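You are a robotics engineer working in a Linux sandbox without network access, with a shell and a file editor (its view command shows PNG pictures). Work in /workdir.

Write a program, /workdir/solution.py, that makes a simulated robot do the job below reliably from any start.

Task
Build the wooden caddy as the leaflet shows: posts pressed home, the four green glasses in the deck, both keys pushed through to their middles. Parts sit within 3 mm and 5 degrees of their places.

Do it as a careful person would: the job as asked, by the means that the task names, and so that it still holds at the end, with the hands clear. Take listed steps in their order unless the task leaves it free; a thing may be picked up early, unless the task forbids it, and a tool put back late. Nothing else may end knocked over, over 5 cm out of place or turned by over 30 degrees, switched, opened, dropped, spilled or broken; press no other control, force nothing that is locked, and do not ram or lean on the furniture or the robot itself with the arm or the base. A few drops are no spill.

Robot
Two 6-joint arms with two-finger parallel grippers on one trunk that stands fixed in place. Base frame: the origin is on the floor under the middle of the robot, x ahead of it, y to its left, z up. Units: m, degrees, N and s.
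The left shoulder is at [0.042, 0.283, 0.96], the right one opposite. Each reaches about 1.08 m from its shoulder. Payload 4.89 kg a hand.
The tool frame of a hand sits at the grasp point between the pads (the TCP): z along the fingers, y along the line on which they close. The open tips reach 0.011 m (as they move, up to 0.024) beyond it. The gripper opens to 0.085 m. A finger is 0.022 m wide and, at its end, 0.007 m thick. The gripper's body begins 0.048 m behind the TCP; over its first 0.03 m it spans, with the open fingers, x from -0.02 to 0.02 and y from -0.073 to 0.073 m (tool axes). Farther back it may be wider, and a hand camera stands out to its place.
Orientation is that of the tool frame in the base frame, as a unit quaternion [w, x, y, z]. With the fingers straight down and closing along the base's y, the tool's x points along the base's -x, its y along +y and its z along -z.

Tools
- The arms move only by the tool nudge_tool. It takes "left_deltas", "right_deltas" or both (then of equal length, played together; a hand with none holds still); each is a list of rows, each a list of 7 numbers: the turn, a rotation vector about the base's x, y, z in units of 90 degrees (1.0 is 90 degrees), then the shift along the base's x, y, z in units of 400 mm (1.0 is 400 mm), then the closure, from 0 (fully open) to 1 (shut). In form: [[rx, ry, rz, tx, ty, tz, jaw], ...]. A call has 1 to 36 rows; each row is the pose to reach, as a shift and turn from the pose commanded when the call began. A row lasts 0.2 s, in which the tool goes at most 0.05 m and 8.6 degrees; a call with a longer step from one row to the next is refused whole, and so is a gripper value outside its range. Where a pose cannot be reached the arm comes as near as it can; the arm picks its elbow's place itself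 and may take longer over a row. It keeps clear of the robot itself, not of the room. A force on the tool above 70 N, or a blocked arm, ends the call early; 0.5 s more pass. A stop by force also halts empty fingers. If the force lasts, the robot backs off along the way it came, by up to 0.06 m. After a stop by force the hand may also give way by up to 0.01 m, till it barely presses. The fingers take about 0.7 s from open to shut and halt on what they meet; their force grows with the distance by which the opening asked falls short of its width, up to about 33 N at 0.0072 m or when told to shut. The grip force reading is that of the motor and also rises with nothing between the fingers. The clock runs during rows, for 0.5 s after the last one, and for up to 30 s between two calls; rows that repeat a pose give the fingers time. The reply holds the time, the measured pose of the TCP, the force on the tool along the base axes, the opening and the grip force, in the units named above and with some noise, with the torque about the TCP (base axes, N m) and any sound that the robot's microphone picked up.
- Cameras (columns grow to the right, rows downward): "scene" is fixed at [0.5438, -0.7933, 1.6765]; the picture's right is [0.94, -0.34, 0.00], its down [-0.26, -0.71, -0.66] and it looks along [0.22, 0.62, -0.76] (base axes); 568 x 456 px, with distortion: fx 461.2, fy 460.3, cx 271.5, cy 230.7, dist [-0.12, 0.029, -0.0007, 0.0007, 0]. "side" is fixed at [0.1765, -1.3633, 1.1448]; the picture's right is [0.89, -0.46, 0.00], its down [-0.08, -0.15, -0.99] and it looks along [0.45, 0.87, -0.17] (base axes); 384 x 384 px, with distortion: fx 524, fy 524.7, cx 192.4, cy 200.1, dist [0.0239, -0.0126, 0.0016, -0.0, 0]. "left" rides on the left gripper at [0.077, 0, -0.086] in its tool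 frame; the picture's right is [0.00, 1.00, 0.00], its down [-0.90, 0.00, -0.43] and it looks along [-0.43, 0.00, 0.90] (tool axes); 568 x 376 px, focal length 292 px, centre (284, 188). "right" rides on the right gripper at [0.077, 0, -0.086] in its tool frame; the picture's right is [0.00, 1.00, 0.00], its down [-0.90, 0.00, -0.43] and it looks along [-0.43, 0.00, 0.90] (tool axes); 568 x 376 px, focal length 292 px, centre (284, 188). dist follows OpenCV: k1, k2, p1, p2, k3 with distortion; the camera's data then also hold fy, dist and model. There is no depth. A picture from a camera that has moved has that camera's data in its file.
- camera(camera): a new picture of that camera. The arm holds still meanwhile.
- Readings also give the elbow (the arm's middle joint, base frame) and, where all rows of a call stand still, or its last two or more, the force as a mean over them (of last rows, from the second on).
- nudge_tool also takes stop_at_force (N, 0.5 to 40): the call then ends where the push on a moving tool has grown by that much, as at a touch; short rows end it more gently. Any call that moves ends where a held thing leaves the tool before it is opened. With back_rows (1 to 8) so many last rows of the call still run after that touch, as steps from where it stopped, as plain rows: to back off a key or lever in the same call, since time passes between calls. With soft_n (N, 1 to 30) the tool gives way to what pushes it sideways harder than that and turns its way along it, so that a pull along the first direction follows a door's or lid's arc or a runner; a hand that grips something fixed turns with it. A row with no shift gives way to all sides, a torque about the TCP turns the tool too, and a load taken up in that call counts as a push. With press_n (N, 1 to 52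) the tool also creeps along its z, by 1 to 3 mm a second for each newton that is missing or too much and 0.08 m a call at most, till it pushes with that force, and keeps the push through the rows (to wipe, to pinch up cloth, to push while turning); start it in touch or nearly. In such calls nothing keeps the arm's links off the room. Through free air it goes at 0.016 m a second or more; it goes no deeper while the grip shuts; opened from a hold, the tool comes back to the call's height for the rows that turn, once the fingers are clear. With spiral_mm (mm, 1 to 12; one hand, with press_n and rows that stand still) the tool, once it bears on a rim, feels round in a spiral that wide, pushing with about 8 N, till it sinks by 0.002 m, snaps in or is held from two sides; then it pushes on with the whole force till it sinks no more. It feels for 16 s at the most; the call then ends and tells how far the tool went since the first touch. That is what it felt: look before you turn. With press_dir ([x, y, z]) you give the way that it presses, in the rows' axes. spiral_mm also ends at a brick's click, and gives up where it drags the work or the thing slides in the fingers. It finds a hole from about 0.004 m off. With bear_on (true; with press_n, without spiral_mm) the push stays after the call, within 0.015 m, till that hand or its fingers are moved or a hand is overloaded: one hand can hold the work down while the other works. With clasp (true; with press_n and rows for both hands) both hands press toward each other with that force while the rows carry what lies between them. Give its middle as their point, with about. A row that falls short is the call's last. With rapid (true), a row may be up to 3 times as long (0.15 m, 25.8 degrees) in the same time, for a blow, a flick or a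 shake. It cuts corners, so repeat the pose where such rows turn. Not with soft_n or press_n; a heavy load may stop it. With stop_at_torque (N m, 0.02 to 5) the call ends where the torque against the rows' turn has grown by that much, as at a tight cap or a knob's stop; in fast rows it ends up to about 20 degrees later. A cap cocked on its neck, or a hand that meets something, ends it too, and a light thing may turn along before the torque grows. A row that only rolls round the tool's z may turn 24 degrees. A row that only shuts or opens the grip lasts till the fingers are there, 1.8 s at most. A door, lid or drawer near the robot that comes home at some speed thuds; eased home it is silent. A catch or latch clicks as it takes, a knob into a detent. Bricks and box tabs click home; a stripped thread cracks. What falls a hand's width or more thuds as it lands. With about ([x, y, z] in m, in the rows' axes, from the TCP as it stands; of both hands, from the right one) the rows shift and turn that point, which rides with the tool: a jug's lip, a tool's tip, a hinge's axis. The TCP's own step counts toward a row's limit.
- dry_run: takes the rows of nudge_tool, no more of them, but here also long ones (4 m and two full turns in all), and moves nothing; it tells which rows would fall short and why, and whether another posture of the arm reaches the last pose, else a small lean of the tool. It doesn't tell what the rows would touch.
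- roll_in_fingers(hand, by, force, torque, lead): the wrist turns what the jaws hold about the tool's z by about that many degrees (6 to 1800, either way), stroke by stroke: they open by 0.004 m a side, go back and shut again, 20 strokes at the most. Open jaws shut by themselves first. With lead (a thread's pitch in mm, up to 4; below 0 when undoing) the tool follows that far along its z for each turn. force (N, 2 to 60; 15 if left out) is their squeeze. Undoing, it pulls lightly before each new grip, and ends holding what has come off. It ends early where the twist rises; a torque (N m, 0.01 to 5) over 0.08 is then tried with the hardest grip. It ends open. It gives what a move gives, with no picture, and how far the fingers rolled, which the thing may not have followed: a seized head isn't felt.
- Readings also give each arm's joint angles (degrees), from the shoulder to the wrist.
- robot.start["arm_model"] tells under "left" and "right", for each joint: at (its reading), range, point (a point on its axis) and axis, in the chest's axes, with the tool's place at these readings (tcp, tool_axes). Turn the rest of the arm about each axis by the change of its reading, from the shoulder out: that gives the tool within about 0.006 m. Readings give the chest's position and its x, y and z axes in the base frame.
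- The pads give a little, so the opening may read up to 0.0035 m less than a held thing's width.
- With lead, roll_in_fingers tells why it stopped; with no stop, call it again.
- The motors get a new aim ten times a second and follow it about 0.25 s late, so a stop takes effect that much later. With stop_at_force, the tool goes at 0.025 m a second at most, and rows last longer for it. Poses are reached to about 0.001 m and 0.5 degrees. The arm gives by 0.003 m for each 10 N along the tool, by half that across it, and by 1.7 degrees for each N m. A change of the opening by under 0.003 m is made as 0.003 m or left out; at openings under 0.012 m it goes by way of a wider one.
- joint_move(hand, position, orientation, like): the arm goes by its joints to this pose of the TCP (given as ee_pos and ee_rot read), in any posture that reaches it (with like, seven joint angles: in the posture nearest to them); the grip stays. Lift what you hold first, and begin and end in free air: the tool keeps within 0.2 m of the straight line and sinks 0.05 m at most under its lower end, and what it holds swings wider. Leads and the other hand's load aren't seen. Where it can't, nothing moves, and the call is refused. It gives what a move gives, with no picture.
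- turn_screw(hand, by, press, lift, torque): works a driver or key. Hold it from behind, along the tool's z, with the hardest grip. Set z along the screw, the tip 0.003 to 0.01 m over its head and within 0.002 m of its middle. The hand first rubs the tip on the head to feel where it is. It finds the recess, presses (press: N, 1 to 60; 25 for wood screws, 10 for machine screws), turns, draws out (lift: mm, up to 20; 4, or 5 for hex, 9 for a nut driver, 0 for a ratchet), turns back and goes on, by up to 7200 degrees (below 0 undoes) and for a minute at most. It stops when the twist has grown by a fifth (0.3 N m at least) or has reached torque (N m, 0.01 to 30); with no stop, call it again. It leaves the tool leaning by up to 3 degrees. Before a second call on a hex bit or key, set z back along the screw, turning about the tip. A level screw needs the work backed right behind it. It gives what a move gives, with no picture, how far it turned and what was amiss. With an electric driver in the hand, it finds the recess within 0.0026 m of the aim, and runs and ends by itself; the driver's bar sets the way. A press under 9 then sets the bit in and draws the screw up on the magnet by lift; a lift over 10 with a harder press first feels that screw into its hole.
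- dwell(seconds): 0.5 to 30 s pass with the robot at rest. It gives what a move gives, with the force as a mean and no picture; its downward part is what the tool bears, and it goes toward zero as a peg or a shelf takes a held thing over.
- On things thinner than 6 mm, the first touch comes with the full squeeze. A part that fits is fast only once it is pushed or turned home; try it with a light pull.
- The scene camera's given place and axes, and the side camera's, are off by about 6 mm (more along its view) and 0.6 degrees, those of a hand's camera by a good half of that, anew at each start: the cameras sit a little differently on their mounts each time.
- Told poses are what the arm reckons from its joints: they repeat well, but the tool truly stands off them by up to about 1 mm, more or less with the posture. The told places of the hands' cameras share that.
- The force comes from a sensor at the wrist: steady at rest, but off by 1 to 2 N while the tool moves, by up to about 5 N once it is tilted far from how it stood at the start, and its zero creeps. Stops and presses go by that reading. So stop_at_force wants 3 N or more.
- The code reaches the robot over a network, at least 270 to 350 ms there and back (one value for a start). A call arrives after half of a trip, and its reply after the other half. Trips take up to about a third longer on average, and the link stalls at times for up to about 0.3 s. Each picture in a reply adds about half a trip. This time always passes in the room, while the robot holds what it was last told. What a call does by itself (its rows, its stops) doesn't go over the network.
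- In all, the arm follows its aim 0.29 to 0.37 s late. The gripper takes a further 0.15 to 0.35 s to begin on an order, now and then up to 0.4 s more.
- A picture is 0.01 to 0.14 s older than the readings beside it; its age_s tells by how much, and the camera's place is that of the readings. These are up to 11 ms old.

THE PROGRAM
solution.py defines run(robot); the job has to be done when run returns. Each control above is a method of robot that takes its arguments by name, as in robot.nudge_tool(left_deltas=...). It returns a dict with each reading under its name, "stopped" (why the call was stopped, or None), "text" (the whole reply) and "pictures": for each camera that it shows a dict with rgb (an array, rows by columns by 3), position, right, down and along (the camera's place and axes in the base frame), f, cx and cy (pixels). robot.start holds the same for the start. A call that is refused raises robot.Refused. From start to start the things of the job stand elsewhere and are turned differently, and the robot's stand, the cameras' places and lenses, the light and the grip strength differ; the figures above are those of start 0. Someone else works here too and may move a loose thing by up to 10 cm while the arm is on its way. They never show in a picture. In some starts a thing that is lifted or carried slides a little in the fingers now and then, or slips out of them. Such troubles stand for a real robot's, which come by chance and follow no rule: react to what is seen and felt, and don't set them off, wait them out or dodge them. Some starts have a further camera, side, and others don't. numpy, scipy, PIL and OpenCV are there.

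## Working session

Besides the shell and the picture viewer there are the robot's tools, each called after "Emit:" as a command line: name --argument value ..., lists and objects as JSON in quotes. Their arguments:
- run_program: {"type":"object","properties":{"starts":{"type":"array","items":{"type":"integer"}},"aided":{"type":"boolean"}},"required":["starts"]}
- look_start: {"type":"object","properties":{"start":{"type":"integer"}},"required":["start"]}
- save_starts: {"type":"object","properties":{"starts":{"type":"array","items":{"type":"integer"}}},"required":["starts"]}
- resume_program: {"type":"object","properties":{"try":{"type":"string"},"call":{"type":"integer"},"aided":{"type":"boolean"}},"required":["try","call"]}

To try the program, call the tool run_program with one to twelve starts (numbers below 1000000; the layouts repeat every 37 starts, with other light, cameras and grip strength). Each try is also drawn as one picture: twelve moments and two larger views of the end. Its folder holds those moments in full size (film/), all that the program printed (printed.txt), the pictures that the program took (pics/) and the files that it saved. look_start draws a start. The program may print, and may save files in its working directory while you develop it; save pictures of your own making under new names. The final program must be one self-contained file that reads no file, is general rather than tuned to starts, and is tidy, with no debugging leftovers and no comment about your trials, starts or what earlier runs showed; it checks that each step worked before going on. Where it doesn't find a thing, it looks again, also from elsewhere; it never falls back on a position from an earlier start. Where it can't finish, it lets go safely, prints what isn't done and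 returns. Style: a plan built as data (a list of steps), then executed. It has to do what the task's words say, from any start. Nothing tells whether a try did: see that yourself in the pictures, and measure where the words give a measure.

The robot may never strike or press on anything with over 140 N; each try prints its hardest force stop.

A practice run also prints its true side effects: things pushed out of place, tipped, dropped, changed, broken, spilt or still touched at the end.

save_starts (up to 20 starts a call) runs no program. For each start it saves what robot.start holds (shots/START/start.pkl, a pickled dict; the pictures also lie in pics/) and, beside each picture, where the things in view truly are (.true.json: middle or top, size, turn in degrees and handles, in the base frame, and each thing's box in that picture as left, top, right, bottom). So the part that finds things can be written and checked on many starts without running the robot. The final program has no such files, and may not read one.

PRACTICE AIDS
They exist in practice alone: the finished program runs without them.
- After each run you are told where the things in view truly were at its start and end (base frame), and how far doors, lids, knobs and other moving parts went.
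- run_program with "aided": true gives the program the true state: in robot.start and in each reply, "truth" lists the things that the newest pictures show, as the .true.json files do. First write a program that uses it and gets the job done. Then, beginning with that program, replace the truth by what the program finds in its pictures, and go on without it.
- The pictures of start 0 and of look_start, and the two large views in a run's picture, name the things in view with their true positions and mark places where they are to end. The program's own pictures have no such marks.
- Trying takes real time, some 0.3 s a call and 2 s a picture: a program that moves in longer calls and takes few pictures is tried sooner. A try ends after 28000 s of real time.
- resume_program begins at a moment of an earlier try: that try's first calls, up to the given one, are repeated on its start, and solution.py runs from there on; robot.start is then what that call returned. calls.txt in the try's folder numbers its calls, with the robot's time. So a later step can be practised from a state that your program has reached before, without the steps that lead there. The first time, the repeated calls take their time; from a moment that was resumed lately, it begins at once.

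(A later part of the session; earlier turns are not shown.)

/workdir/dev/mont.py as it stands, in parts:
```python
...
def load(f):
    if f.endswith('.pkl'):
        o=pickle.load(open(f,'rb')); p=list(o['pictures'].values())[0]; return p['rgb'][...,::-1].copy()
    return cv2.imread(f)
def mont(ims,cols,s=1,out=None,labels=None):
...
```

```bash
cd /workdir && cat src/p2_arm.py && cat dev/collect.py dev/mont.py dev/b.py
```

```text
# ------------------------------------------------------------------ the room

TABLE_HEIGHT = 0.76


class Room:
    """What is known of the table: the board, the parts and the clutter behind the board."""
    CLUTTER = [box((-700, 700), (-900, -185), (-10, 70)), box((-700, 700), (-900, -225), (-10, 150)),
               box((-700, 700), (-900, -270), (-10, 270))]

    def __init__(self):
        self.board = Part(BOARD)
        self.parts = []

    @property
    def table(self):
        return TABLE_HEIGHT if self.board.pose is None else self.board.middle[2] - 4.5 * MM

    def known(self, but=()):
        return [part for part in [self.board, *self.parts] if part.pose is not None and part not in but]

    def clearance(self, points, radii=0.0, ignore=(), enough=0.05):
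        """For each set of balls (points and radii), its least distance to anything, up to enough."""
        radii = np.broadcast_to(radii, points.shape[:-1])
        free = np.minimum(points[..., 2] - radii - self.table, enough)
        if self.board.pose is None:
            return (points[..., 2] - radii - self.table - 0.2).min(-1)
        for part in self.known(ignore):
            extent = np.abs(part.pose[:3, :3]) @ part.shape.half + enough
            near = points[..., 2] - radii < part.middle[2] + extent[2]
            near[near] = (np.abs(points[near] - part.middle) < extent + radii[near, None]).all(-1)
            if near.any():
                free[near] = np.minimum(free[near], part.distance(points[near]) - radii[near])
        local = apply(inverse(self.board.pose), points)
        near = local[..., 1] - radii - enough < -BOARD.half[1]
        for solid in self.CLUTTER:
            free[near] = np.minimum(free[near], box_distance(solid, local[near]) - radii[near])
        return free.min(-1)


# ------------------------------------------------------------------ the arms

FULL_GAP = 0.085
DOWN = frame(np.diag([-1.0, 1.0, -1.0]))
CAMERA_MOUNT = shift([0.0769, 0, -0.0862]) @ turn(Y, -25.47) @ turn(Z, 90)
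HAND_BALLS = np.array([[0, 0, -98, 39], [0, 0, -125, 41], [0, 0, -155, 43], [0, 0, -190, 45], [0, 0, -230, 50],
                       [0, 0, -255, 50], [82, 0, -97, 31], [55, 0, -128, 22]]) * MM
FINGER_BALLS = np.array([[0, 0, 0, 30], [0, 35, -50, 42], [0, -35, -50, 42]]) * MM


def tip_reach(gap):
    """How far the finger tips stand beyond the TCP: they swing on links as they close."""
    link = 0.057
    return 0.024 - link + np.sqrt(link ** 2 - (gap / 2 - 0.0062) ** 2)


def finger_solids(gap):
    inner, tip = gap / 2 / MM, tip_reach(gap) / MM
    pieces = [(11, inner, inner + 7.5, tip - 20, tip), (11, inner, inner + 11, tip - 38, tip - 20),
              (14, inner + 1, inner + 20, tip - 50, tip - 37), (20, inner, inner + 31, -80, tip - 44)]
    return [box((-half, half), (side * near, side * far), (back, front))
            for half, near, far, back, front in pieces for side in (1, -1)] + [box((-20, 20), (-30, 30), (-80, -48))]


def eased(count):
    share = np.arange(1, count + 1) / count
    return share * share * (3 - 2 * share)


class Arm:
    """One arm: its kinematics, the pose last commanded, its readings and what it carries."""

    def __init__(self, robot, side, room):
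        self.robot, self.side, self.room = robot, side, room
        self.sign = 1 if side == "left" else -1
        self.other = self.load = self.grip = None
        model = robot.start["arm_model"][side]
        joints, across = np.array(model["point"]), np.array(model["axis"][1])
        self.foot = joints[0] + robot.start["chest position"]
        self.upper, self.fore = norm(np.cross(joints[[3, 4]] - joints[[1, 3]], across))
        self.wrist, self.hand = np.abs(np.array(model["axis"][5:]) @ (model["tcp"] - joints[5]))
        self.offset = (joints[6] - joints[0]) @ across
        self.read(robot.start)
        self.aim, self.opening = self.pose, FULL_GAP
        self.rest = shift([0.42, self.sign * 0.42, 1.08]) @ DOWN
        self.mount = CAMERA_MOUNT
        self.camera_bias = robot.start["pictures"][side]["position"] - (self.pose @ CAMERA_MOUNT)[:3, 3]

    def read(self, reply):
        quaternion = np.roll(reply[f"{self.side}_ee_rot"], -1)
        self.pose = frame(Rotation.from_quat(quaternion).as_matrix(), reply[f"{self.side}_ee_pos"])
        self.force = np.array(reply[f"{self.side}_ft_force"])
        self.gap = reply[f"{self.side}_finger_gap"]

    # --- kinematics and clearance

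    def solve(self, poses):
        """Joint angles (degrees) and the chain of joint places for tool poses, with the elbow up."""
        tool_x, tool_z = poses[..., :3, 0], poses[..., :3, 2]
        knuckle = poses[..., :3, 3] - self.hand * tool_z
        spoke = knuckle - self.foot
        pan = azimuth_of(spoke) - np.degrees(np.arcsin(np.clip(self.offset / norm(spoke[..., :2]), -1, 1)))
        ahead, across = heading(pan), heading(pan + 90)
        link = unit(np.cross(tool_z, across))
        wrist = knuckle - self.wrist * link
        out, up = ((wrist - self.foot) * ahead).sum(-1), wrist[..., 2] - self.foot[2]
        cosine = (out ** 2 + up ** 2 - self.upper ** 2 - self.fore ** 2) / (2 * self.upper * self.fore)
        bend = np.arccos(np.clip(cosine, -1, 1))
        lift = np.arctan2(out, up) - np.arctan2(self.fore * np.sin(bend), self.upper + self.fore * np.cos(bend))
        pitch = lift + bend + np.arctan2(link[..., 2], (link * ahead).sum(-1))
        swing = np.arccos(np.clip(-self.sign * (tool_z * across).sum(-1), -1, 1))
        roll = self.sign * np.arctan2((np.cross(link, tool_x) * tool_z).sum(-1), -(link * tool_x).sum(-1))
        angles = np.stack([-self.sign * pan, *np.degrees([lift, bend, pitch, swing, roll])], -1)
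        elbow = self.foot + self.upper * heading(pan, 90 - np.degrees(lift))
        return angles, (knuckle, wrist, wrist - self.offset * across, elbow)

    def slack(self, poses):
        """Degrees left to the nearest joint limit or singular posture; negative if out of reach."""
        angles = self.solve(poses)[0]
        return np.minimum(angles - [-100, -60, 20, 20, 22, -168], [100, 105, 150, 235, 158, 168] - angles).min(-1)

    def balls(self, poses, hand=HAND_BALLS):
        """Middles and radii of balls that cover the hand, the wrist and the forearm."""
        knuckle, wrist, fore, elbow = self.solve(poses)[1]
        links = [(knuckle, wrist, (0.5, 1.1), 0.05), (wrist, fore, (0.5, 1.1), 0.052),
                 (fore, elbow, np.linspace(0.14, 1, 7), 0.06)]
        middles = np.stack([a + share * (b - a) for a, b, shares, _ in links for share in shares], -2)
        radii = [radius for _, _, shares, radius in links for _ in shares]
        return np.concatenate([apply(poses, hand[:, :3]), middles], -2), np.concatenate([hand[:, 3], radii])

    def bulk(self, poses):
        return self.balls(poses, np.vstack([FINGER_BALLS, HAND_BALLS]))

    def distance_to_other(self, poses, other_pose=None):
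        middles, radii = self.bulk(poses)
        others, other_radii = self.other.bulk(self.other.aim if other_pose is None else other_pose)
        return (norm(middles[..., None, :] - others) - radii[:, None] - other_radii).min((-1, -2))

    def clearance(self, poses, gap, ignore=(), enough=0.05):
        """Least distance from the room to the fingers or, less a spare, to the rest of the arm."""
        ignore = [*ignore, self.load]
        fingers = np.vstack([box_points(solid, (8 if solid[1][0] < 12 * MM else 20) * MM)
                             for solid in finger_solids(gap)])
        middles, radii = self.balls(poses)
        return np.minimum(self.room.clearance(apply(poses, fingers), 0, ignore, enough),
                          self.room.clearance(middles, radii + 3 * MM, ignore, enough))

    def travel_clearance(self, poses, gap):
        free = np.minimum(self.clearance(poses, gap), self.distance_to_other(poses) - 0.015)
        if self.load:
            skin = apply(poses @ self.grip, self.load.shape.skin)
            free = np.minimum(free, self.room.clearance(skin, ignore=[self.load]))
            others, radii = self.other.bulk(self.other.aim)
            free = np.minimum(free, (norm(skin[..., ::5, None, :] - others) - radii).min((-1, -2)))
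        return free

    # --- routes

    def coordinates(self, pose):
        """Position, lean and a yaw that is unwound like the last joint, so that blends stay in range."""
        axis = np.cross(-Z, pose[:3, 2])
        lean = unit(axis) * np.arctan2(norm(axis), -pose[2, 2])
        yaw = azimuth_of(-matrix(-lean) @ pose[:3, 0])
        angles = self.solve(pose)[0]
        yaw += 360 * np.round((self.sign * (angles[5] - angles[0]) - yaw) / 360)
        return np.array([*pose[:3, 3], *lean[:2], np.radians(yaw)])

    @staticmethod
    def blend(start, end, speed):
        """Rows of poses between two coordinates; speed is in m a row."""
        change = end - start
        rows = max(norm(change[:3]) / speed, np.degrees(norm(change[3:5]) + abs(change[5])) / 8)
        if rows < 1e-3:
            return np.empty((0, 4, 4))
        points = start + eased(int(np.ceil(1.5 * rows)))[:, None] * change
        return frame(matrix(points[:, 3:] * [1, 1, 0]) @ matrix(points[:, 3:] * Z), points[:, :3]) @ DOWN

    def detours(self, start, end):
        """Lists of corners from start to end: straight, over the top, and by way of nearer places."""
        yield [start, end]
        places = grid([0.4, 0.5, 0.6, 0.7], (start[1] + end[1]) / 2 + np.array([-0.12, 0, 0.12]))
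        lowest = min(start[2], end[2])
        for height in sorted({*np.arange(lowest, 1.16, 0.035), max(start[2], end[2])}):
            first, last = (np.array([*c[:2], max(c[2], height), *c[3:]]) for c in (start, end))
            yield [start, first, last, end]
            yield [start, first, np.array([*first[:3], *last[3:]]), last, end]
            yield [start, first, np.array([*last[:3], *first[3:]]), last, end]
            for place in places:
                before, after = (np.array([*place, height, *c[3:]]) for c in (start, end))
                yield [start, first, (before + after) / 2, last, end]
                yield [start, first, before, after, last, end]
                yield [start, before, after, end]

    def route(self, goal, gap, margin=0.025):
        """Rows of a short, low and free way to the goal, or None."""
        start, end = self.coordinates(self.aim), self.coordinates(goal)
        ends = np.array([self.aim, goal])
        end_free, least_slack = self.travel_clearance(ends, gap), min(self.slack(ends).min(), 0) - 4
        legs = {}

        def leg(a, b):
            key = a.tobytes() + b.tobytes()
            if key not in legs:
                poses = self.blend(a, b, 0.025 if self.load else 0.04)
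                good = not len(poses) or self.slack(poses).min() > least_slack
                if good and len(poses):
                    away = norm(poses[:, None, :3, 3] - ends[:, :3, 3])
                    needed = np.minimum((end_free - 1.5 * MM + 0.15 * away).min(1), margin)
                    good = (self.travel_clearance(poses, gap) >= needed).all()
                legs[key] = poses if good else None
            return legs[key]

        def effort(corners):
            corners = np.array(corners)
            steps, height = np.diff(corners, axis=0), (corners[1:, 2] + corners[:-1, 2]) / 2 - self.room.table
            return (np.hypot(norm(steps[:, :3]), 0.15 * norm(steps[:, 3:])) * (0.1 + height)).sum()

        for corners in sorted(self.detours(start, end), key=effort):
            if all(leg(a, b) is not None for a, b in zip(corners, corners[1:])):
                return np.concatenate([leg(a, b) for a, b in zip(corners, corners[1:])] + [goal[None]])
        return None

    # --- motion

    def play(self, poses, **options):
        """Sends rows of poses and keeps track of the commanded pose. Returns the last reply."""
        for first in range(0, len(poses), 36):
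            chunk = np.array(poses[first:first + 36])
            steps = step_between(self.aim, chunk) / np.repeat([np.pi / 2, 0.4], 3)
            rows = [[*map(float, step), float(1 - self.opening / FULL_GAP)] for step in steps]
            reply = self.robot.nudge_tool(**{f"{self.side}_deltas": rows}, **options)
            self.read(reply)
            self.other.read(reply)
            cut_short = reply["stopped"] or "press_n" in options or "out of reach" in reply["text"]
            self.aim = self.pose if cut_short else chunk[-1]
            if self.load:
                self.load.pose = self.pose @ self.grip
            if cut_short:
                break
        return reply

    def line(self, goal, speed=0.02, rest=0, **options):
        """Moves straight to the goal and stays there for rest rows."""
        step = step_between(self.aim, goal)
        count = max(1, int(np.ceil(max(norm(step[3:]) / speed, np.degrees(norm(step[:3])) / 5))))
        shares = np.minimum(np.arange(1, count + rest + 1) / count, 1)
        return self.play(nudged(self.aim, shares[:, None] * step), **options)

    def go(self, goal):
        """Travels to the goal through free air."""
        rows = self.route(goal, self.gap)
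        if rows is None:
            raise Trouble(f"the {self.side} arm has no free way")
        self.play(rows)
        self.check_load()
        if norm(self.pose[:3, 3] - goal[:3, 3]) > 0.008:
            raise Trouble(f"the {self.side} arm stopped short")

    def set_gap(self, opening):
        if opening != self.opening:
            self.opening = opening
            self.play([self.aim])

    def holds(self, shape):
        return 2 * shape.half[1] * 0.7 < self.gap < 2 * shape.half[1] + 3 * MM

    def check_load(self):
        if self.load and not self.holds(self.load.shape):
            lost, self.load = self.load, None
            lost.pose = None
            raise Trouble(f"the {lost.shape.name} slipped out of the fingers")

    def park(self):
        if norm(self.aim[:3, 3] - self.rest[:3, 3]) > 0.01:
            self.go(self.rest)

    # --- looking

    def viewpoints(self, target, sights, distances):
        """Tool poses that show the target above the fingers, along each sight line with each roll."""
        rolls = turn(Z, np.arange(-180, 180, 22.5))
        sights, distances = np.atleast_2d(sights), np.atleast_1d(distances)
        axes = np.cross(-Z, sights)
        lean = frame(matrix(unit(axes) * np.arctan2(norm(axes), -sights[:, 2])[:, None]), target)
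        back = shift(-distances[:, None] * Z) @ turn(X, -5) @ inverse(self.mount)
        return lean[:, None, None] @ rolls @ DOWN @ back[:, None]

    def take_best(self, poses, costs, margin=0.02):
        """Goes to the cheapest of the poses that is in reach and free; False if there is none."""
        poses, costs = poses.reshape(-1, 4, 4), np.broadcast_to(costs, poses.shape[:-2]).ravel()
        usable = np.flatnonzero((self.slack(poses) > 3) & (poses[:, 2, 2] < -0.2) & np.isfinite(costs))
        usable = usable[np.argsort(costs[usable])]
        for first in range(0, len(usable), 24):
            batch = poses[usable[first:first + 24]]
            for pose in batch[self.travel_clearance(batch, self.gap) > margin][:2]:
                if self.route(pose, self.gap) is not None:
                    self.go(pose)
                    return True
        return False

    def view(self, target, distance, sight=-Z, yaw=None):
        """A picture of the target from as near the wished distance, sight line and yaw as can be."""
        sights = unit(np.vstack([sight] + [sight + size * heading(np.arange(0, 360, 45)) for size in (0.25, 0.5, 0.9)]))
        distances = distance * np.array([1, 1.25, 1.6])
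        poses = self.viewpoints(target, sights, distances)
        wished = self.aim[:3, 1] if yaw is None else heading(yaw + 90)
        costs = (2 * norm(sights - sight)[:, None, None] + 2 * np.log(distances)[:, None]
                 + (0.3 if yaw is None else 1.0) * norm(poses[..., :3, 1] - wished) + 0.5 * poses[..., 2, 2])
        if not self.take_best(poses, costs):
            raise Trouble(f"the {self.side} camera cannot get a view")
        return self.look()

    def look(self):
        return Picture(self, self.robot.camera(camera=self.side)["pictures"][self.side])


import pickle
class Picture:
    def __init__(s,arm,d): s.d=d
def run(robot):
    room=Room();L=Arm(robot,'left',room);R=Arm(robot,'right',room);L.other=R;R.other=L
    log=[];T=list(robot.start['truth'])
    def look(a,tag):
        o=robot.camera(camera=a.side);log.append(dict(tag=tag,side=a.side,d=o['pictures'][a.side],gap=a.gap,pose=a.pose,other=a.other.pose));T.extend(o['truth'])
    tag=['']
    Arm.look=lambda a:look(a,tag[0])
    op=Arm.play
    def play(a,poses,**k):
        r=op(a,poses,**k);q=np.delete(r[a.side+'_joint angles'],2)
        if abs(a.solve(a.pose)[0]-q).max()>1.2 or r['stopped'] or 'reach' in r['text']: print(a.side,len(poses),np.round(q),np.round(a.solve(a.pose)[0]-q,1),r['stopped'] or '','reach' in r['text'])
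        return r
    Arm.play=play
    deck=np.array([t for t in T if t['name']=='caddy deck'][0]['centre'])
    tag[0]='wide'
    for a in (L,R):
        a.go(shift([0.62,a.sign*0.2,1.15])@turn(Y,12)@DOWN);a.look()
    room.board.pose=B=shift([deck[0]+.045,deck[1],.7645])@turn(Z,90)
    room.parts=[Part(GLASS,shift(t['centre'])@UPRIGHT) for t in T if 'green' in t['name']]
    for a in (L,R):
        a.other.park();s=a.sign;tag[0]='cal'
        for (x,y),dist,sight,yaw in [((.2*s,0),.3,-Z,0),((.14*s,.03),.22,heading(0,-55),0),((.12*s,.05),.2,heading(-90*s,-55),90*s),((.1*s,.05),.22,heading(90*s,-70),-90*s),((.0,.05),.2,heading(-30*s,-80),-30*s)]:
            a.view(apply(B,np.array([x,y,.015])),dist,sight,yaw)
    tag[0]='glass'
    for x,y in [(-.3,.11),(-.3,-.07)]:
        R.view(apply(B,np.array([x,y,.015])),.3,-Z,0)
    tag[0]='close'
    G=[]
    for t in T:
        if 'green' in t['name'] and not any(norm(np.array(t['centre'])-g['centre'])<.01 for g in G): G.append(t)
    for g in G:
        if g['tilt']>20: R.view(np.array(g['centre']),.18,-Z)
    st={k:v for k,v in robot.start.items()}
    pickle.dump(dict(start=st,log=log,truth=T),open('data.pkl','wb'))
import sys,pickle,numpy as np,cv2
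def load(f):
    if f.endswith('.pkl'):
        o=pickle.load(open(f,'rb')); p=list(o['pictures'].values())[0]; return p['rgb'][...,::-1].copy()
    return cv2.imread(f)
def mont(ims,cols,s=1,out=None,labels=None):
    ims=[cv2.resize(i,None,fx=s,fy=s,interpolation=cv2.INTER_CUBIC if s>1 else cv2.INTER_AREA) for i in ims]
    h=max(i.shape[0] for i in ims);w=max(i.shape[1] for i in ims)
    rows=-(-len(ims)//cols);M=np.zeros((rows*h,cols*w,3),np.uint8)
    for k,i in enumerate(ims):
        if i.ndim==2:i=np.dstack([i]*3)
        if labels: i=i.copy();cv2.putText(i,str(labels[k]),(4,14),0,0.45,(0,255,255),1)
        M[k//cols*h:k//cols*h+i.shape[0],k%cols*w:k%cols*w+i.shape[1]]=i
    cv2.imwrite(out or '/workdir/v/m.png',M)
if __name__=='__main__':
    mont([load(f) for f in sys.argv[4:]],int(sys.argv[2]),float(sys.argv[3]),sys.argv[1],[f.split('/')[-1] for f in sys.argv[4:]])
import pickle,json,glob,numpy as np
def truth(i):
    T=[]
    for f in sorted(glob.glob(f'/workdir/shots/{i}/pics/*.true.json')):
        for t in json.load(open(f))['things']:
            if not any(u['name']==t['name'] and u.get('centre')==t.get('centre') for u in T): T.append(t)
    return T
if __name__=='__main__':
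  sizes={}
  for i in range(40):
    T=truth(i)
    b=[t for t in T if 'caddy deck' in t['name']][0]
    a=np.radians(b['yaw']+90); R=np.array([[np.cos(a),np.sin(a)],[-np.sin(a),np.cos(a)]])
    o=f"{i} B{b['centre']} {b['yaw']:.0f} "
    for t in sorted(T,key=lambda t:t['name']):
        sizes.setdefault(t['name'],set()).add(tuple(t.get('size',[])))
        if t is b or 'yaw' not in t or t['name']=='shot glass': continue
        p=R@(np.array(t['centre'][:2])-b['centre'][:2])*1000
        n=t['name'].split()[-1][0] if 'glass' not in t['name'] else t['name'][0].upper()
        o+=f"{n}({p[0]:.0f},{p[1]:.0f}" + (f",{(t['yaw']-b['yaw'])%360:.0f}" if n!='G' or t['tilt'] else '')+(f",t{t['tilt']}" if n=='G' and t['tilt'] else '')+") "
    print(o)
  print(sizes)
```

```bash
cd /workdir && cat > dev/show.py <<'E'
import sys,pickle
sys.path.insert(0,'dev')
from mont import mont
D=pickle.load(open(sys.argv[1],'rb'))
mont([l['d']['rgb'][...,::-1].copy() for l in D['log']],4,0.85,'v/m.png',[f"{i} {l['tag']} {l['side']}" for i,l in enumerate(D['log'])])
print(D['log'][0]['d'].keys(), D['start'].keys())
seen=[]
for t in D['truth']:
    k=(t['name'],tuple(t.get('centre',[])))
    if k not in seen: seen.append(k);print({a:b for a,b in t.items() if a!='box'})
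E
python3 dev/show.py runs/008_start3/data.pkl
```

```text
dict_keys(['position', 'right', 'down', 'along', 'f', 'cx', 'cy', 'age_s', 'rgb']) dict_keys(['stopped', 'text', 't', 'left_ee_pos', 'left_ee_rot', 'left_ft_force', 'left_wrist_torque', 'left_finger_gap', 'left_gripper_force', 'left_joint angles', 'left_elbow', 'right_ee_pos', 'right_ee_rot', 'right_ft_force', 'right_wrist_torque', 'right_finger_gap', 'right_gripper_force', 'right_joint angles', 'right_elbow', 'chest position', 'chest axes', 'truth', 'pictures', 'arm_model'])
{'name': 'pale key', 'centre': [0.89, 0.265, 0.784], 'size': [0.01, 0.06, 0.01], 'yaw': -90.0, 'tilt': 0, 'foot_top_z': [0.779, 0.789]}
{'name': 'pale key', 'centre': [0.89, 0.205, 0.784], 'size': [0.01, 0.06, 0.01], 'yaw': -90.0, 'tilt': 0, 'foot_top_z': [0.779, 0.789]}
{'name': 'caddy deck', 'centre': [0.735, -0.02, 0.783], 'size': [0.326, 0.058, 0.008], 'yaw': -90.0, 'tilt': 0, 'foot_top_z': [0.779, 0.787]}
{'name': 'caddy handle', 'centre': [0.655, -0.02, 0.785], 'size': [0.326, 0.03, 0.012], 'yaw': -90.0, 'tilt': 0, 'foot_top_z': [0.779, 0.791]}
{'name': 'green shot glass', 'centre': [0.696, -0.29, 0.801], 'size': [0.046, 0.046, 0.064], 'yaw': 178.0, 'tilt': 0, 'foot_top_z': [0.769, 0.833]}
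{'name': 'green shot glass', 'centre': [0.807, -0.283, 0.801], 'size': [0.046, 0.046, 0.064], 'yaw': -101.0, 'tilt': 0, 'foot_top_z': [0.769, 0.833]}
{'name': 'green shot glass', 'centre': [0.741, -0.418, 0.781], 'size': [0.046, 0.046, 0.064], 'yaw': 174.0, 'tilt': 86, 'foot_top_z': [0.756, 0.806]}
{'name': 'green shot glass', 'centre': [0.892, -0.413, 0.781], 'size': [0.046, 0.046, 0.064], 'yaw': 19.0, 'tilt': 86, 'foot_top_z': [0.752, 0.809]}
{'name': 'caddy post', 'centre': [0.718, 0.275, 0.778], 'size': [0.018, 0.048, 0.172], 'yaw': -2.0, 'tilt': 90, 'foot_top_z': [0.769, 0.787]}
{'name': 'caddy post', 'centre': [0.718, 0.197, 0.778], 'size': [0.018, 0.048, 0.172], 'yaw': -2.0, 'tilt': 90, 'foot_top_z': [0.769, 0.787]}
{'name': 'long grey work board', 'centre': [0.78, -0.02, 0.769], 'size': [0.66, 0.34, 0.019], 'yaw': -90.0, 'tilt': 0, 'foot_top_z': [0.76, 0.779]}
{'name': 'caddy base', 'centre': [0.85, -0.02, 0.779], 'size': [0.326, 0.08, 0.02], 'yaw': -90.0, 'tilt': 0, 'foot_top_z': [0.769, 0.789]}
{'name': 'table carton front wall', 'centre': [0.979, 0.16, 0.795], 'handles': [[0.979, 0.16, 0.824]], 'moves': 'turns', 'axis': [0.0, -1.0, 0.0], 'pivot': [0.979, 0.16, 0.762], 'now': -0.0, 'shut_open': [0.0, 90.0]}
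{'name': 'table carton top flap', 'centre': [1.005, 0.16, 0.828], 'handles': [[1.03, 0.16, 0.828]], 'moves': 'turns', 'axis': [0.0, -1.0, 0.0], 'pivot': [0.979, 0.16, 0.828], 'now': -0.0, 'shut_open': [0.0, 100.0]}
{'name': 'table carton slotted tuck', 'centre': [1.032, 0.16, 0.818], 'moves': 'turns', 'axis': [0.0, 1.0, 0.0], 'pivot': [1.032, 0.16, 0.828], 'now': 0.0, 'shut_open': [0.0, 80.0]}
{'name': 'shot glass', 'centre': [1.06, 0.237, 0.794], 'size': [0.046, 0.046, 0.064], 'yaw': -90.0, 'tilt': 180, 'foot_top_z': [0.762, 0.826]}
{'name': 'kitchen scale tare button', 'centre': [0.894, 0.395, 0.779], 'handles': [[0.894, 0.395, 0.781]], 'moves': 'slides', 'axis': [0.0, 0.0, -1.0], 'now': -0.0, 'shut_open': [0.0, 0.002]}
{'name': 'shot glass', 'centre': [1.06, 0.185, 0.794], 'size': [0.046, 0.046, 0.064], 'yaw': 57.0, 'tilt': 0, 'foot_top_z': [0.762, 0.826]}
{'name': 'shot glass', 'centre': [1.06, 0.082, 0.794], 'size': [0.046, 0.046, 0.064], 'yaw': 125.0, 'tilt': 0, 'foot_top_z': [0.762, 0.826]}
{'name': 'caddy leaflet', 'centre': [1.07, -0.4, 0.893], 'size': [0.42, 0.193, 0.265], 'yaw': -90.0, 'tilt': 0, 'foot_top_z': [0.76, 1.025]}
{'name': 'measuring jug', 'centre': [1.21, -0.1, 0.832], 'size': [0.173, 0.12, 0.145], 'yaw': -100.0, 'tilt': 0, 'foot_top_z': [0.76, 0.905], 'handles': [[1.196, -0.179, 0.84]]}
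{'name': 'index card', 'centre': [1.25, -0.3, 0.76], 'size': [0.127, 0.076, 0.0], 'yaw': -86.0, 'tilt': 0, 'foot_top_z': [0.76, 0.76]}
{'name': 'coaster', 'centre': [1.27, -0.58, 0.763], 'size': [0.09, 0.09, 0.006], 'yaw': -70.0, 'tilt': 0, 'foot_top_z': [0.76, 0.766]}
```

View /workdir/v/m.png

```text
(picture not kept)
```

```bash
cd /workdir && cat > dev/show2.py <<'E'
import sys,pickle,glob
sys.path.insert(0,'dev')
from mont import mont
ims=[];lab=[]
for f in sorted(glob.glob('runs/008_*/data.pkl')):
    D=pickle.load(open(f,'rb'))
    for i,l in enumerate(D['log']):
        if l['tag']==sys.argv[1]: ims.append(l['d']['rgb'][...,::-1].copy());lab.append(f.split('/')[1][4:]+f' {i}')
mont(ims,4,0.85,'v/m.png',lab);print(len(ims))
E
python3 dev/show2.py close
```

```text
17
```

View /workdir/v/m.png

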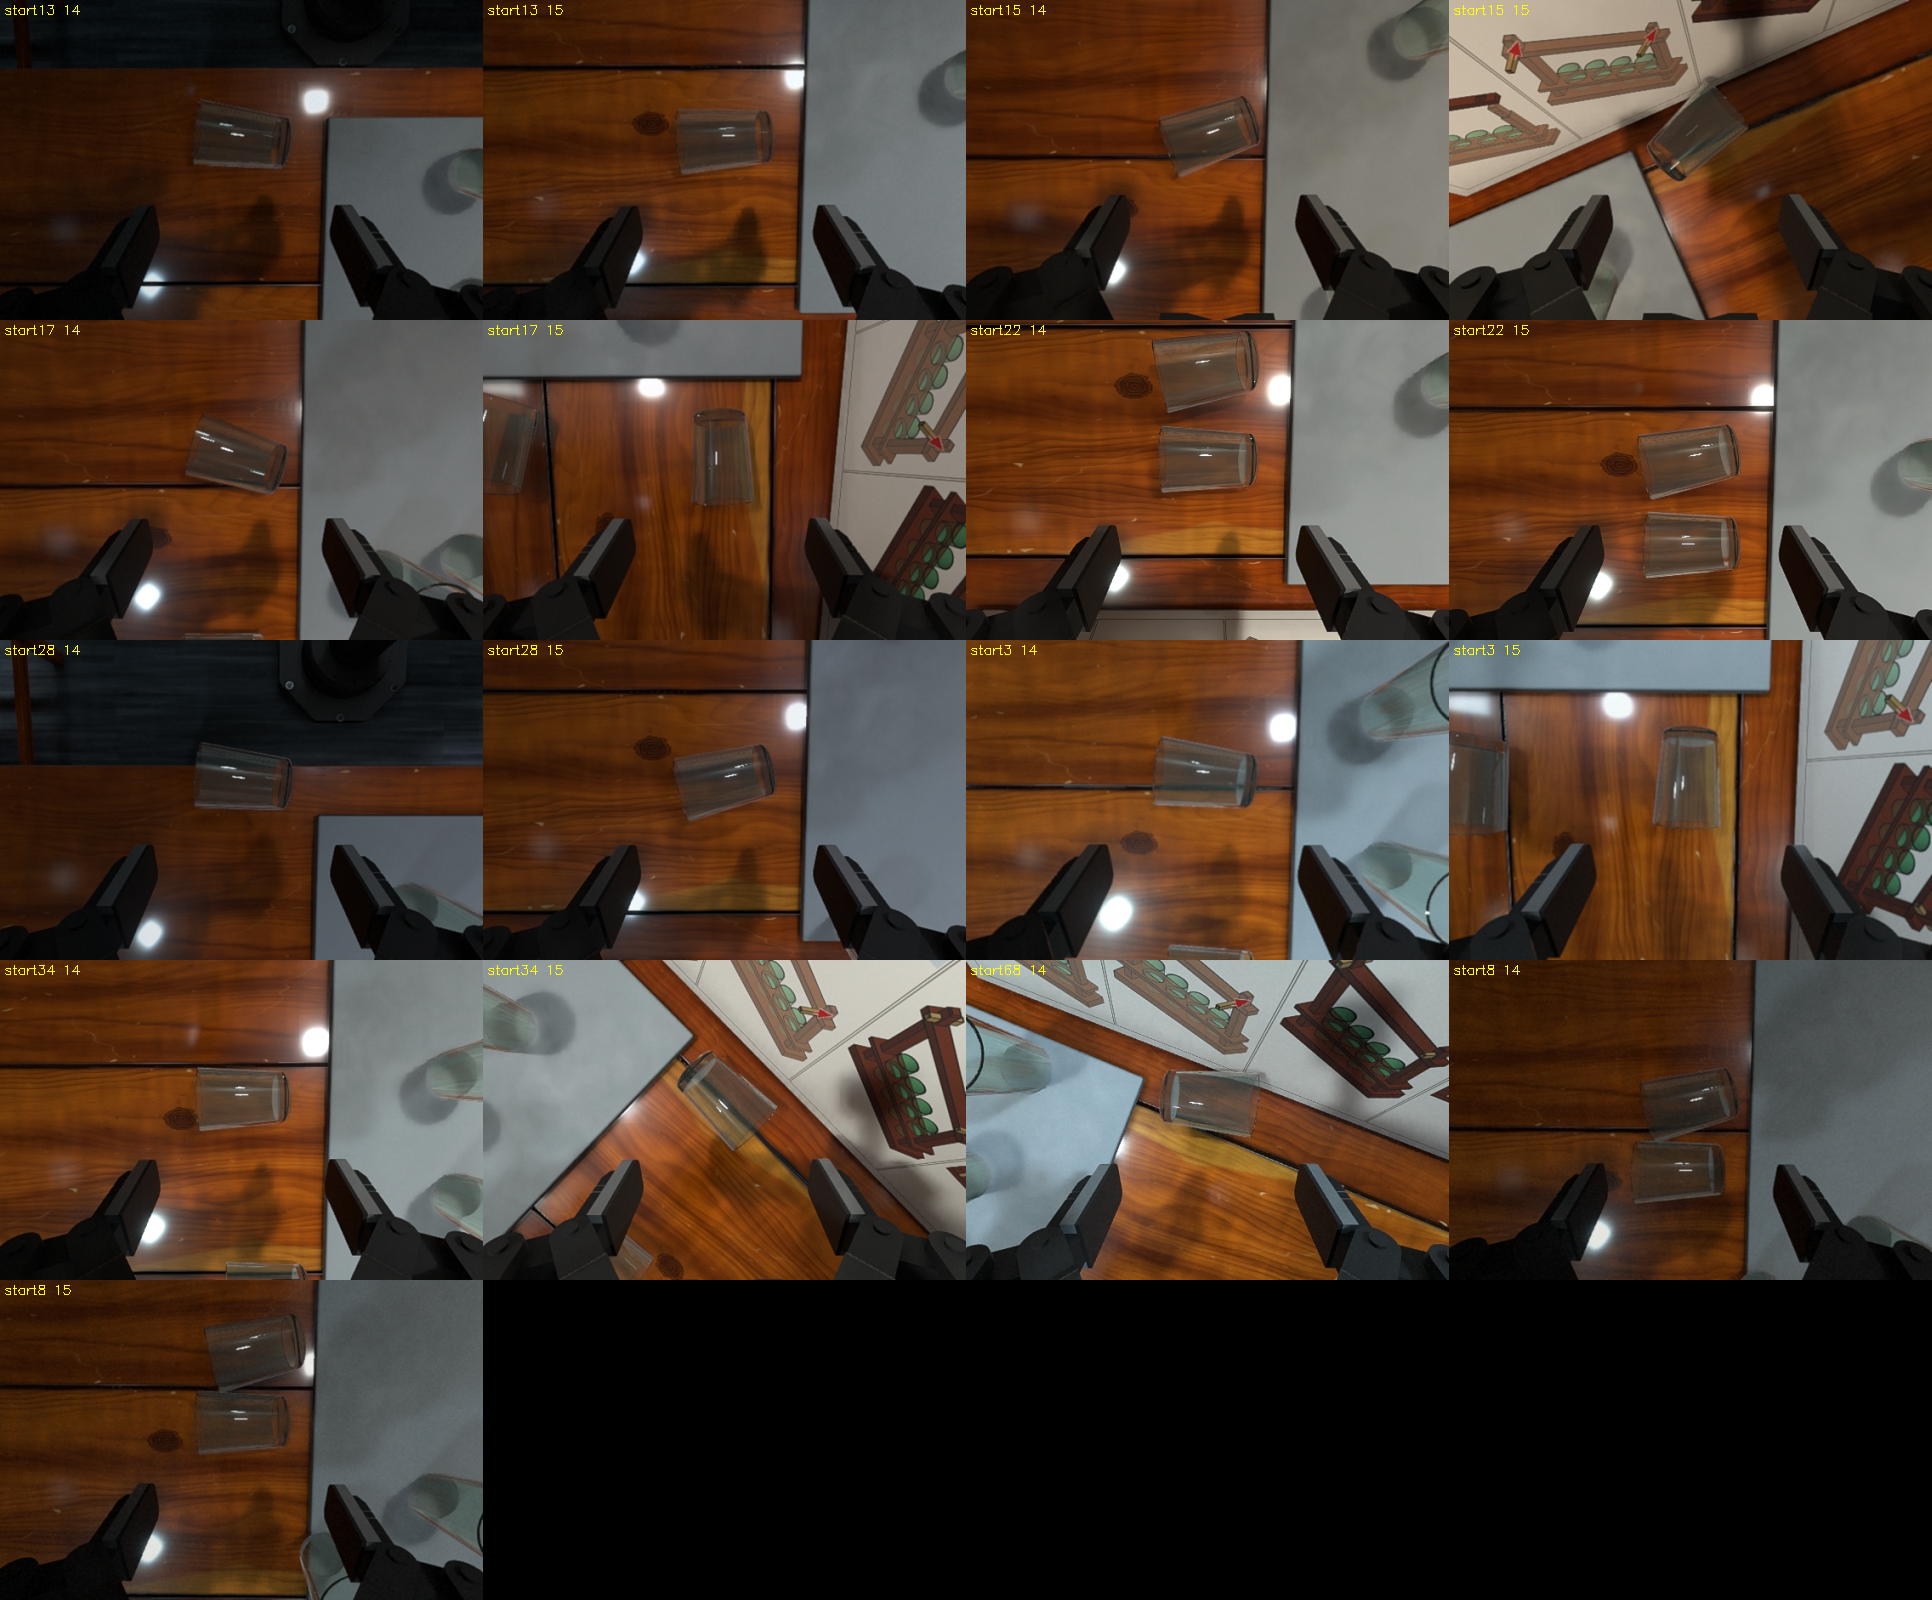

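```bash
cd /workdir && cat > dev/e1.py <<'E'
import sys,pickle,glob,numpy as np,cv2
sys.path.insert(0,'dev')
from mont import mont
ims=[]
def edges(rgb):
    I=rgb.astype(np.float32)
    M=np.array([[1/3,1/3,1/3],[.9,0,-.9],[.7,-1.4,.7]],np.float32)
    F=cv2.GaussianBlur(I@M.T,(0,0),0.8)
    lev=np.sqrt(cv2.GaussianBlur(F[...,0],(0,0),3)+15)
    gx=cv2.Sobel(F,cv2.CV_32F,1,0)/8;gy=cv2.Sobel(F,cv2.CV_32F,0,1)/8
    a=(gx*gx-gy*gy).sum(-1);b=2*(gx*gy).sum(-1)
    m=np.hypot(a,b)**.5/lev;th=np.arctan2(b,a)/2
    E=cv2.Canny((m*np.cos(th)*1000).astype(np.int16),(m*np.sin(th)*1000).astype(np.int16),150,300,L2gradient=True)
    return m,E
for s,i in [(13,14),(8,12),(3,5),(22,13),(28,6)]:
    D=pickle.load(open(f'runs/008_start{s}/data.pkl','rb'));l=D['log'][i];rgb=l['d']['rgb']
    m,E=edges(rgb)
    ims+=[np.clip(rgb[...,::-1]*(110/rgb.mean()),0,255).astype(np.uint8),np.clip(m*300,0,255).astype(np.uint8),E]
    print(np.percentile(m,[25,50]))
print({k:v for k,v in l['d'].items() if k!='rgb'},D['start']['right_ee_rot'],D['start']['right_ee_pos'])
mont(ims,3,1,'v/m.png')
E
python3 dev/e1.py
```

```text
[0.09010225 0.14564201]
[0.11803426 0.19711124]
[0.07974816 0.1624023 ]
[0.06155711 0.18177881]
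[0.11072907 0.17964001]
{'position': array([0.5496, 0.0471, 0.9771]), 'right': array([ 0.39  ,  0.9206, -0.02  ]), 'down': array([ 0.8918, -0.3722,  0.2571]), 'along': array([ 0.2292, -0.1181, -0.9662]), 'f': 292.3, 'cx': 284.0, 'cy': 188.0, 'age_s': 0.013} [0.0, 0.001, 1.0, 0.0] [0.579, -0.207, 1.0447]
```

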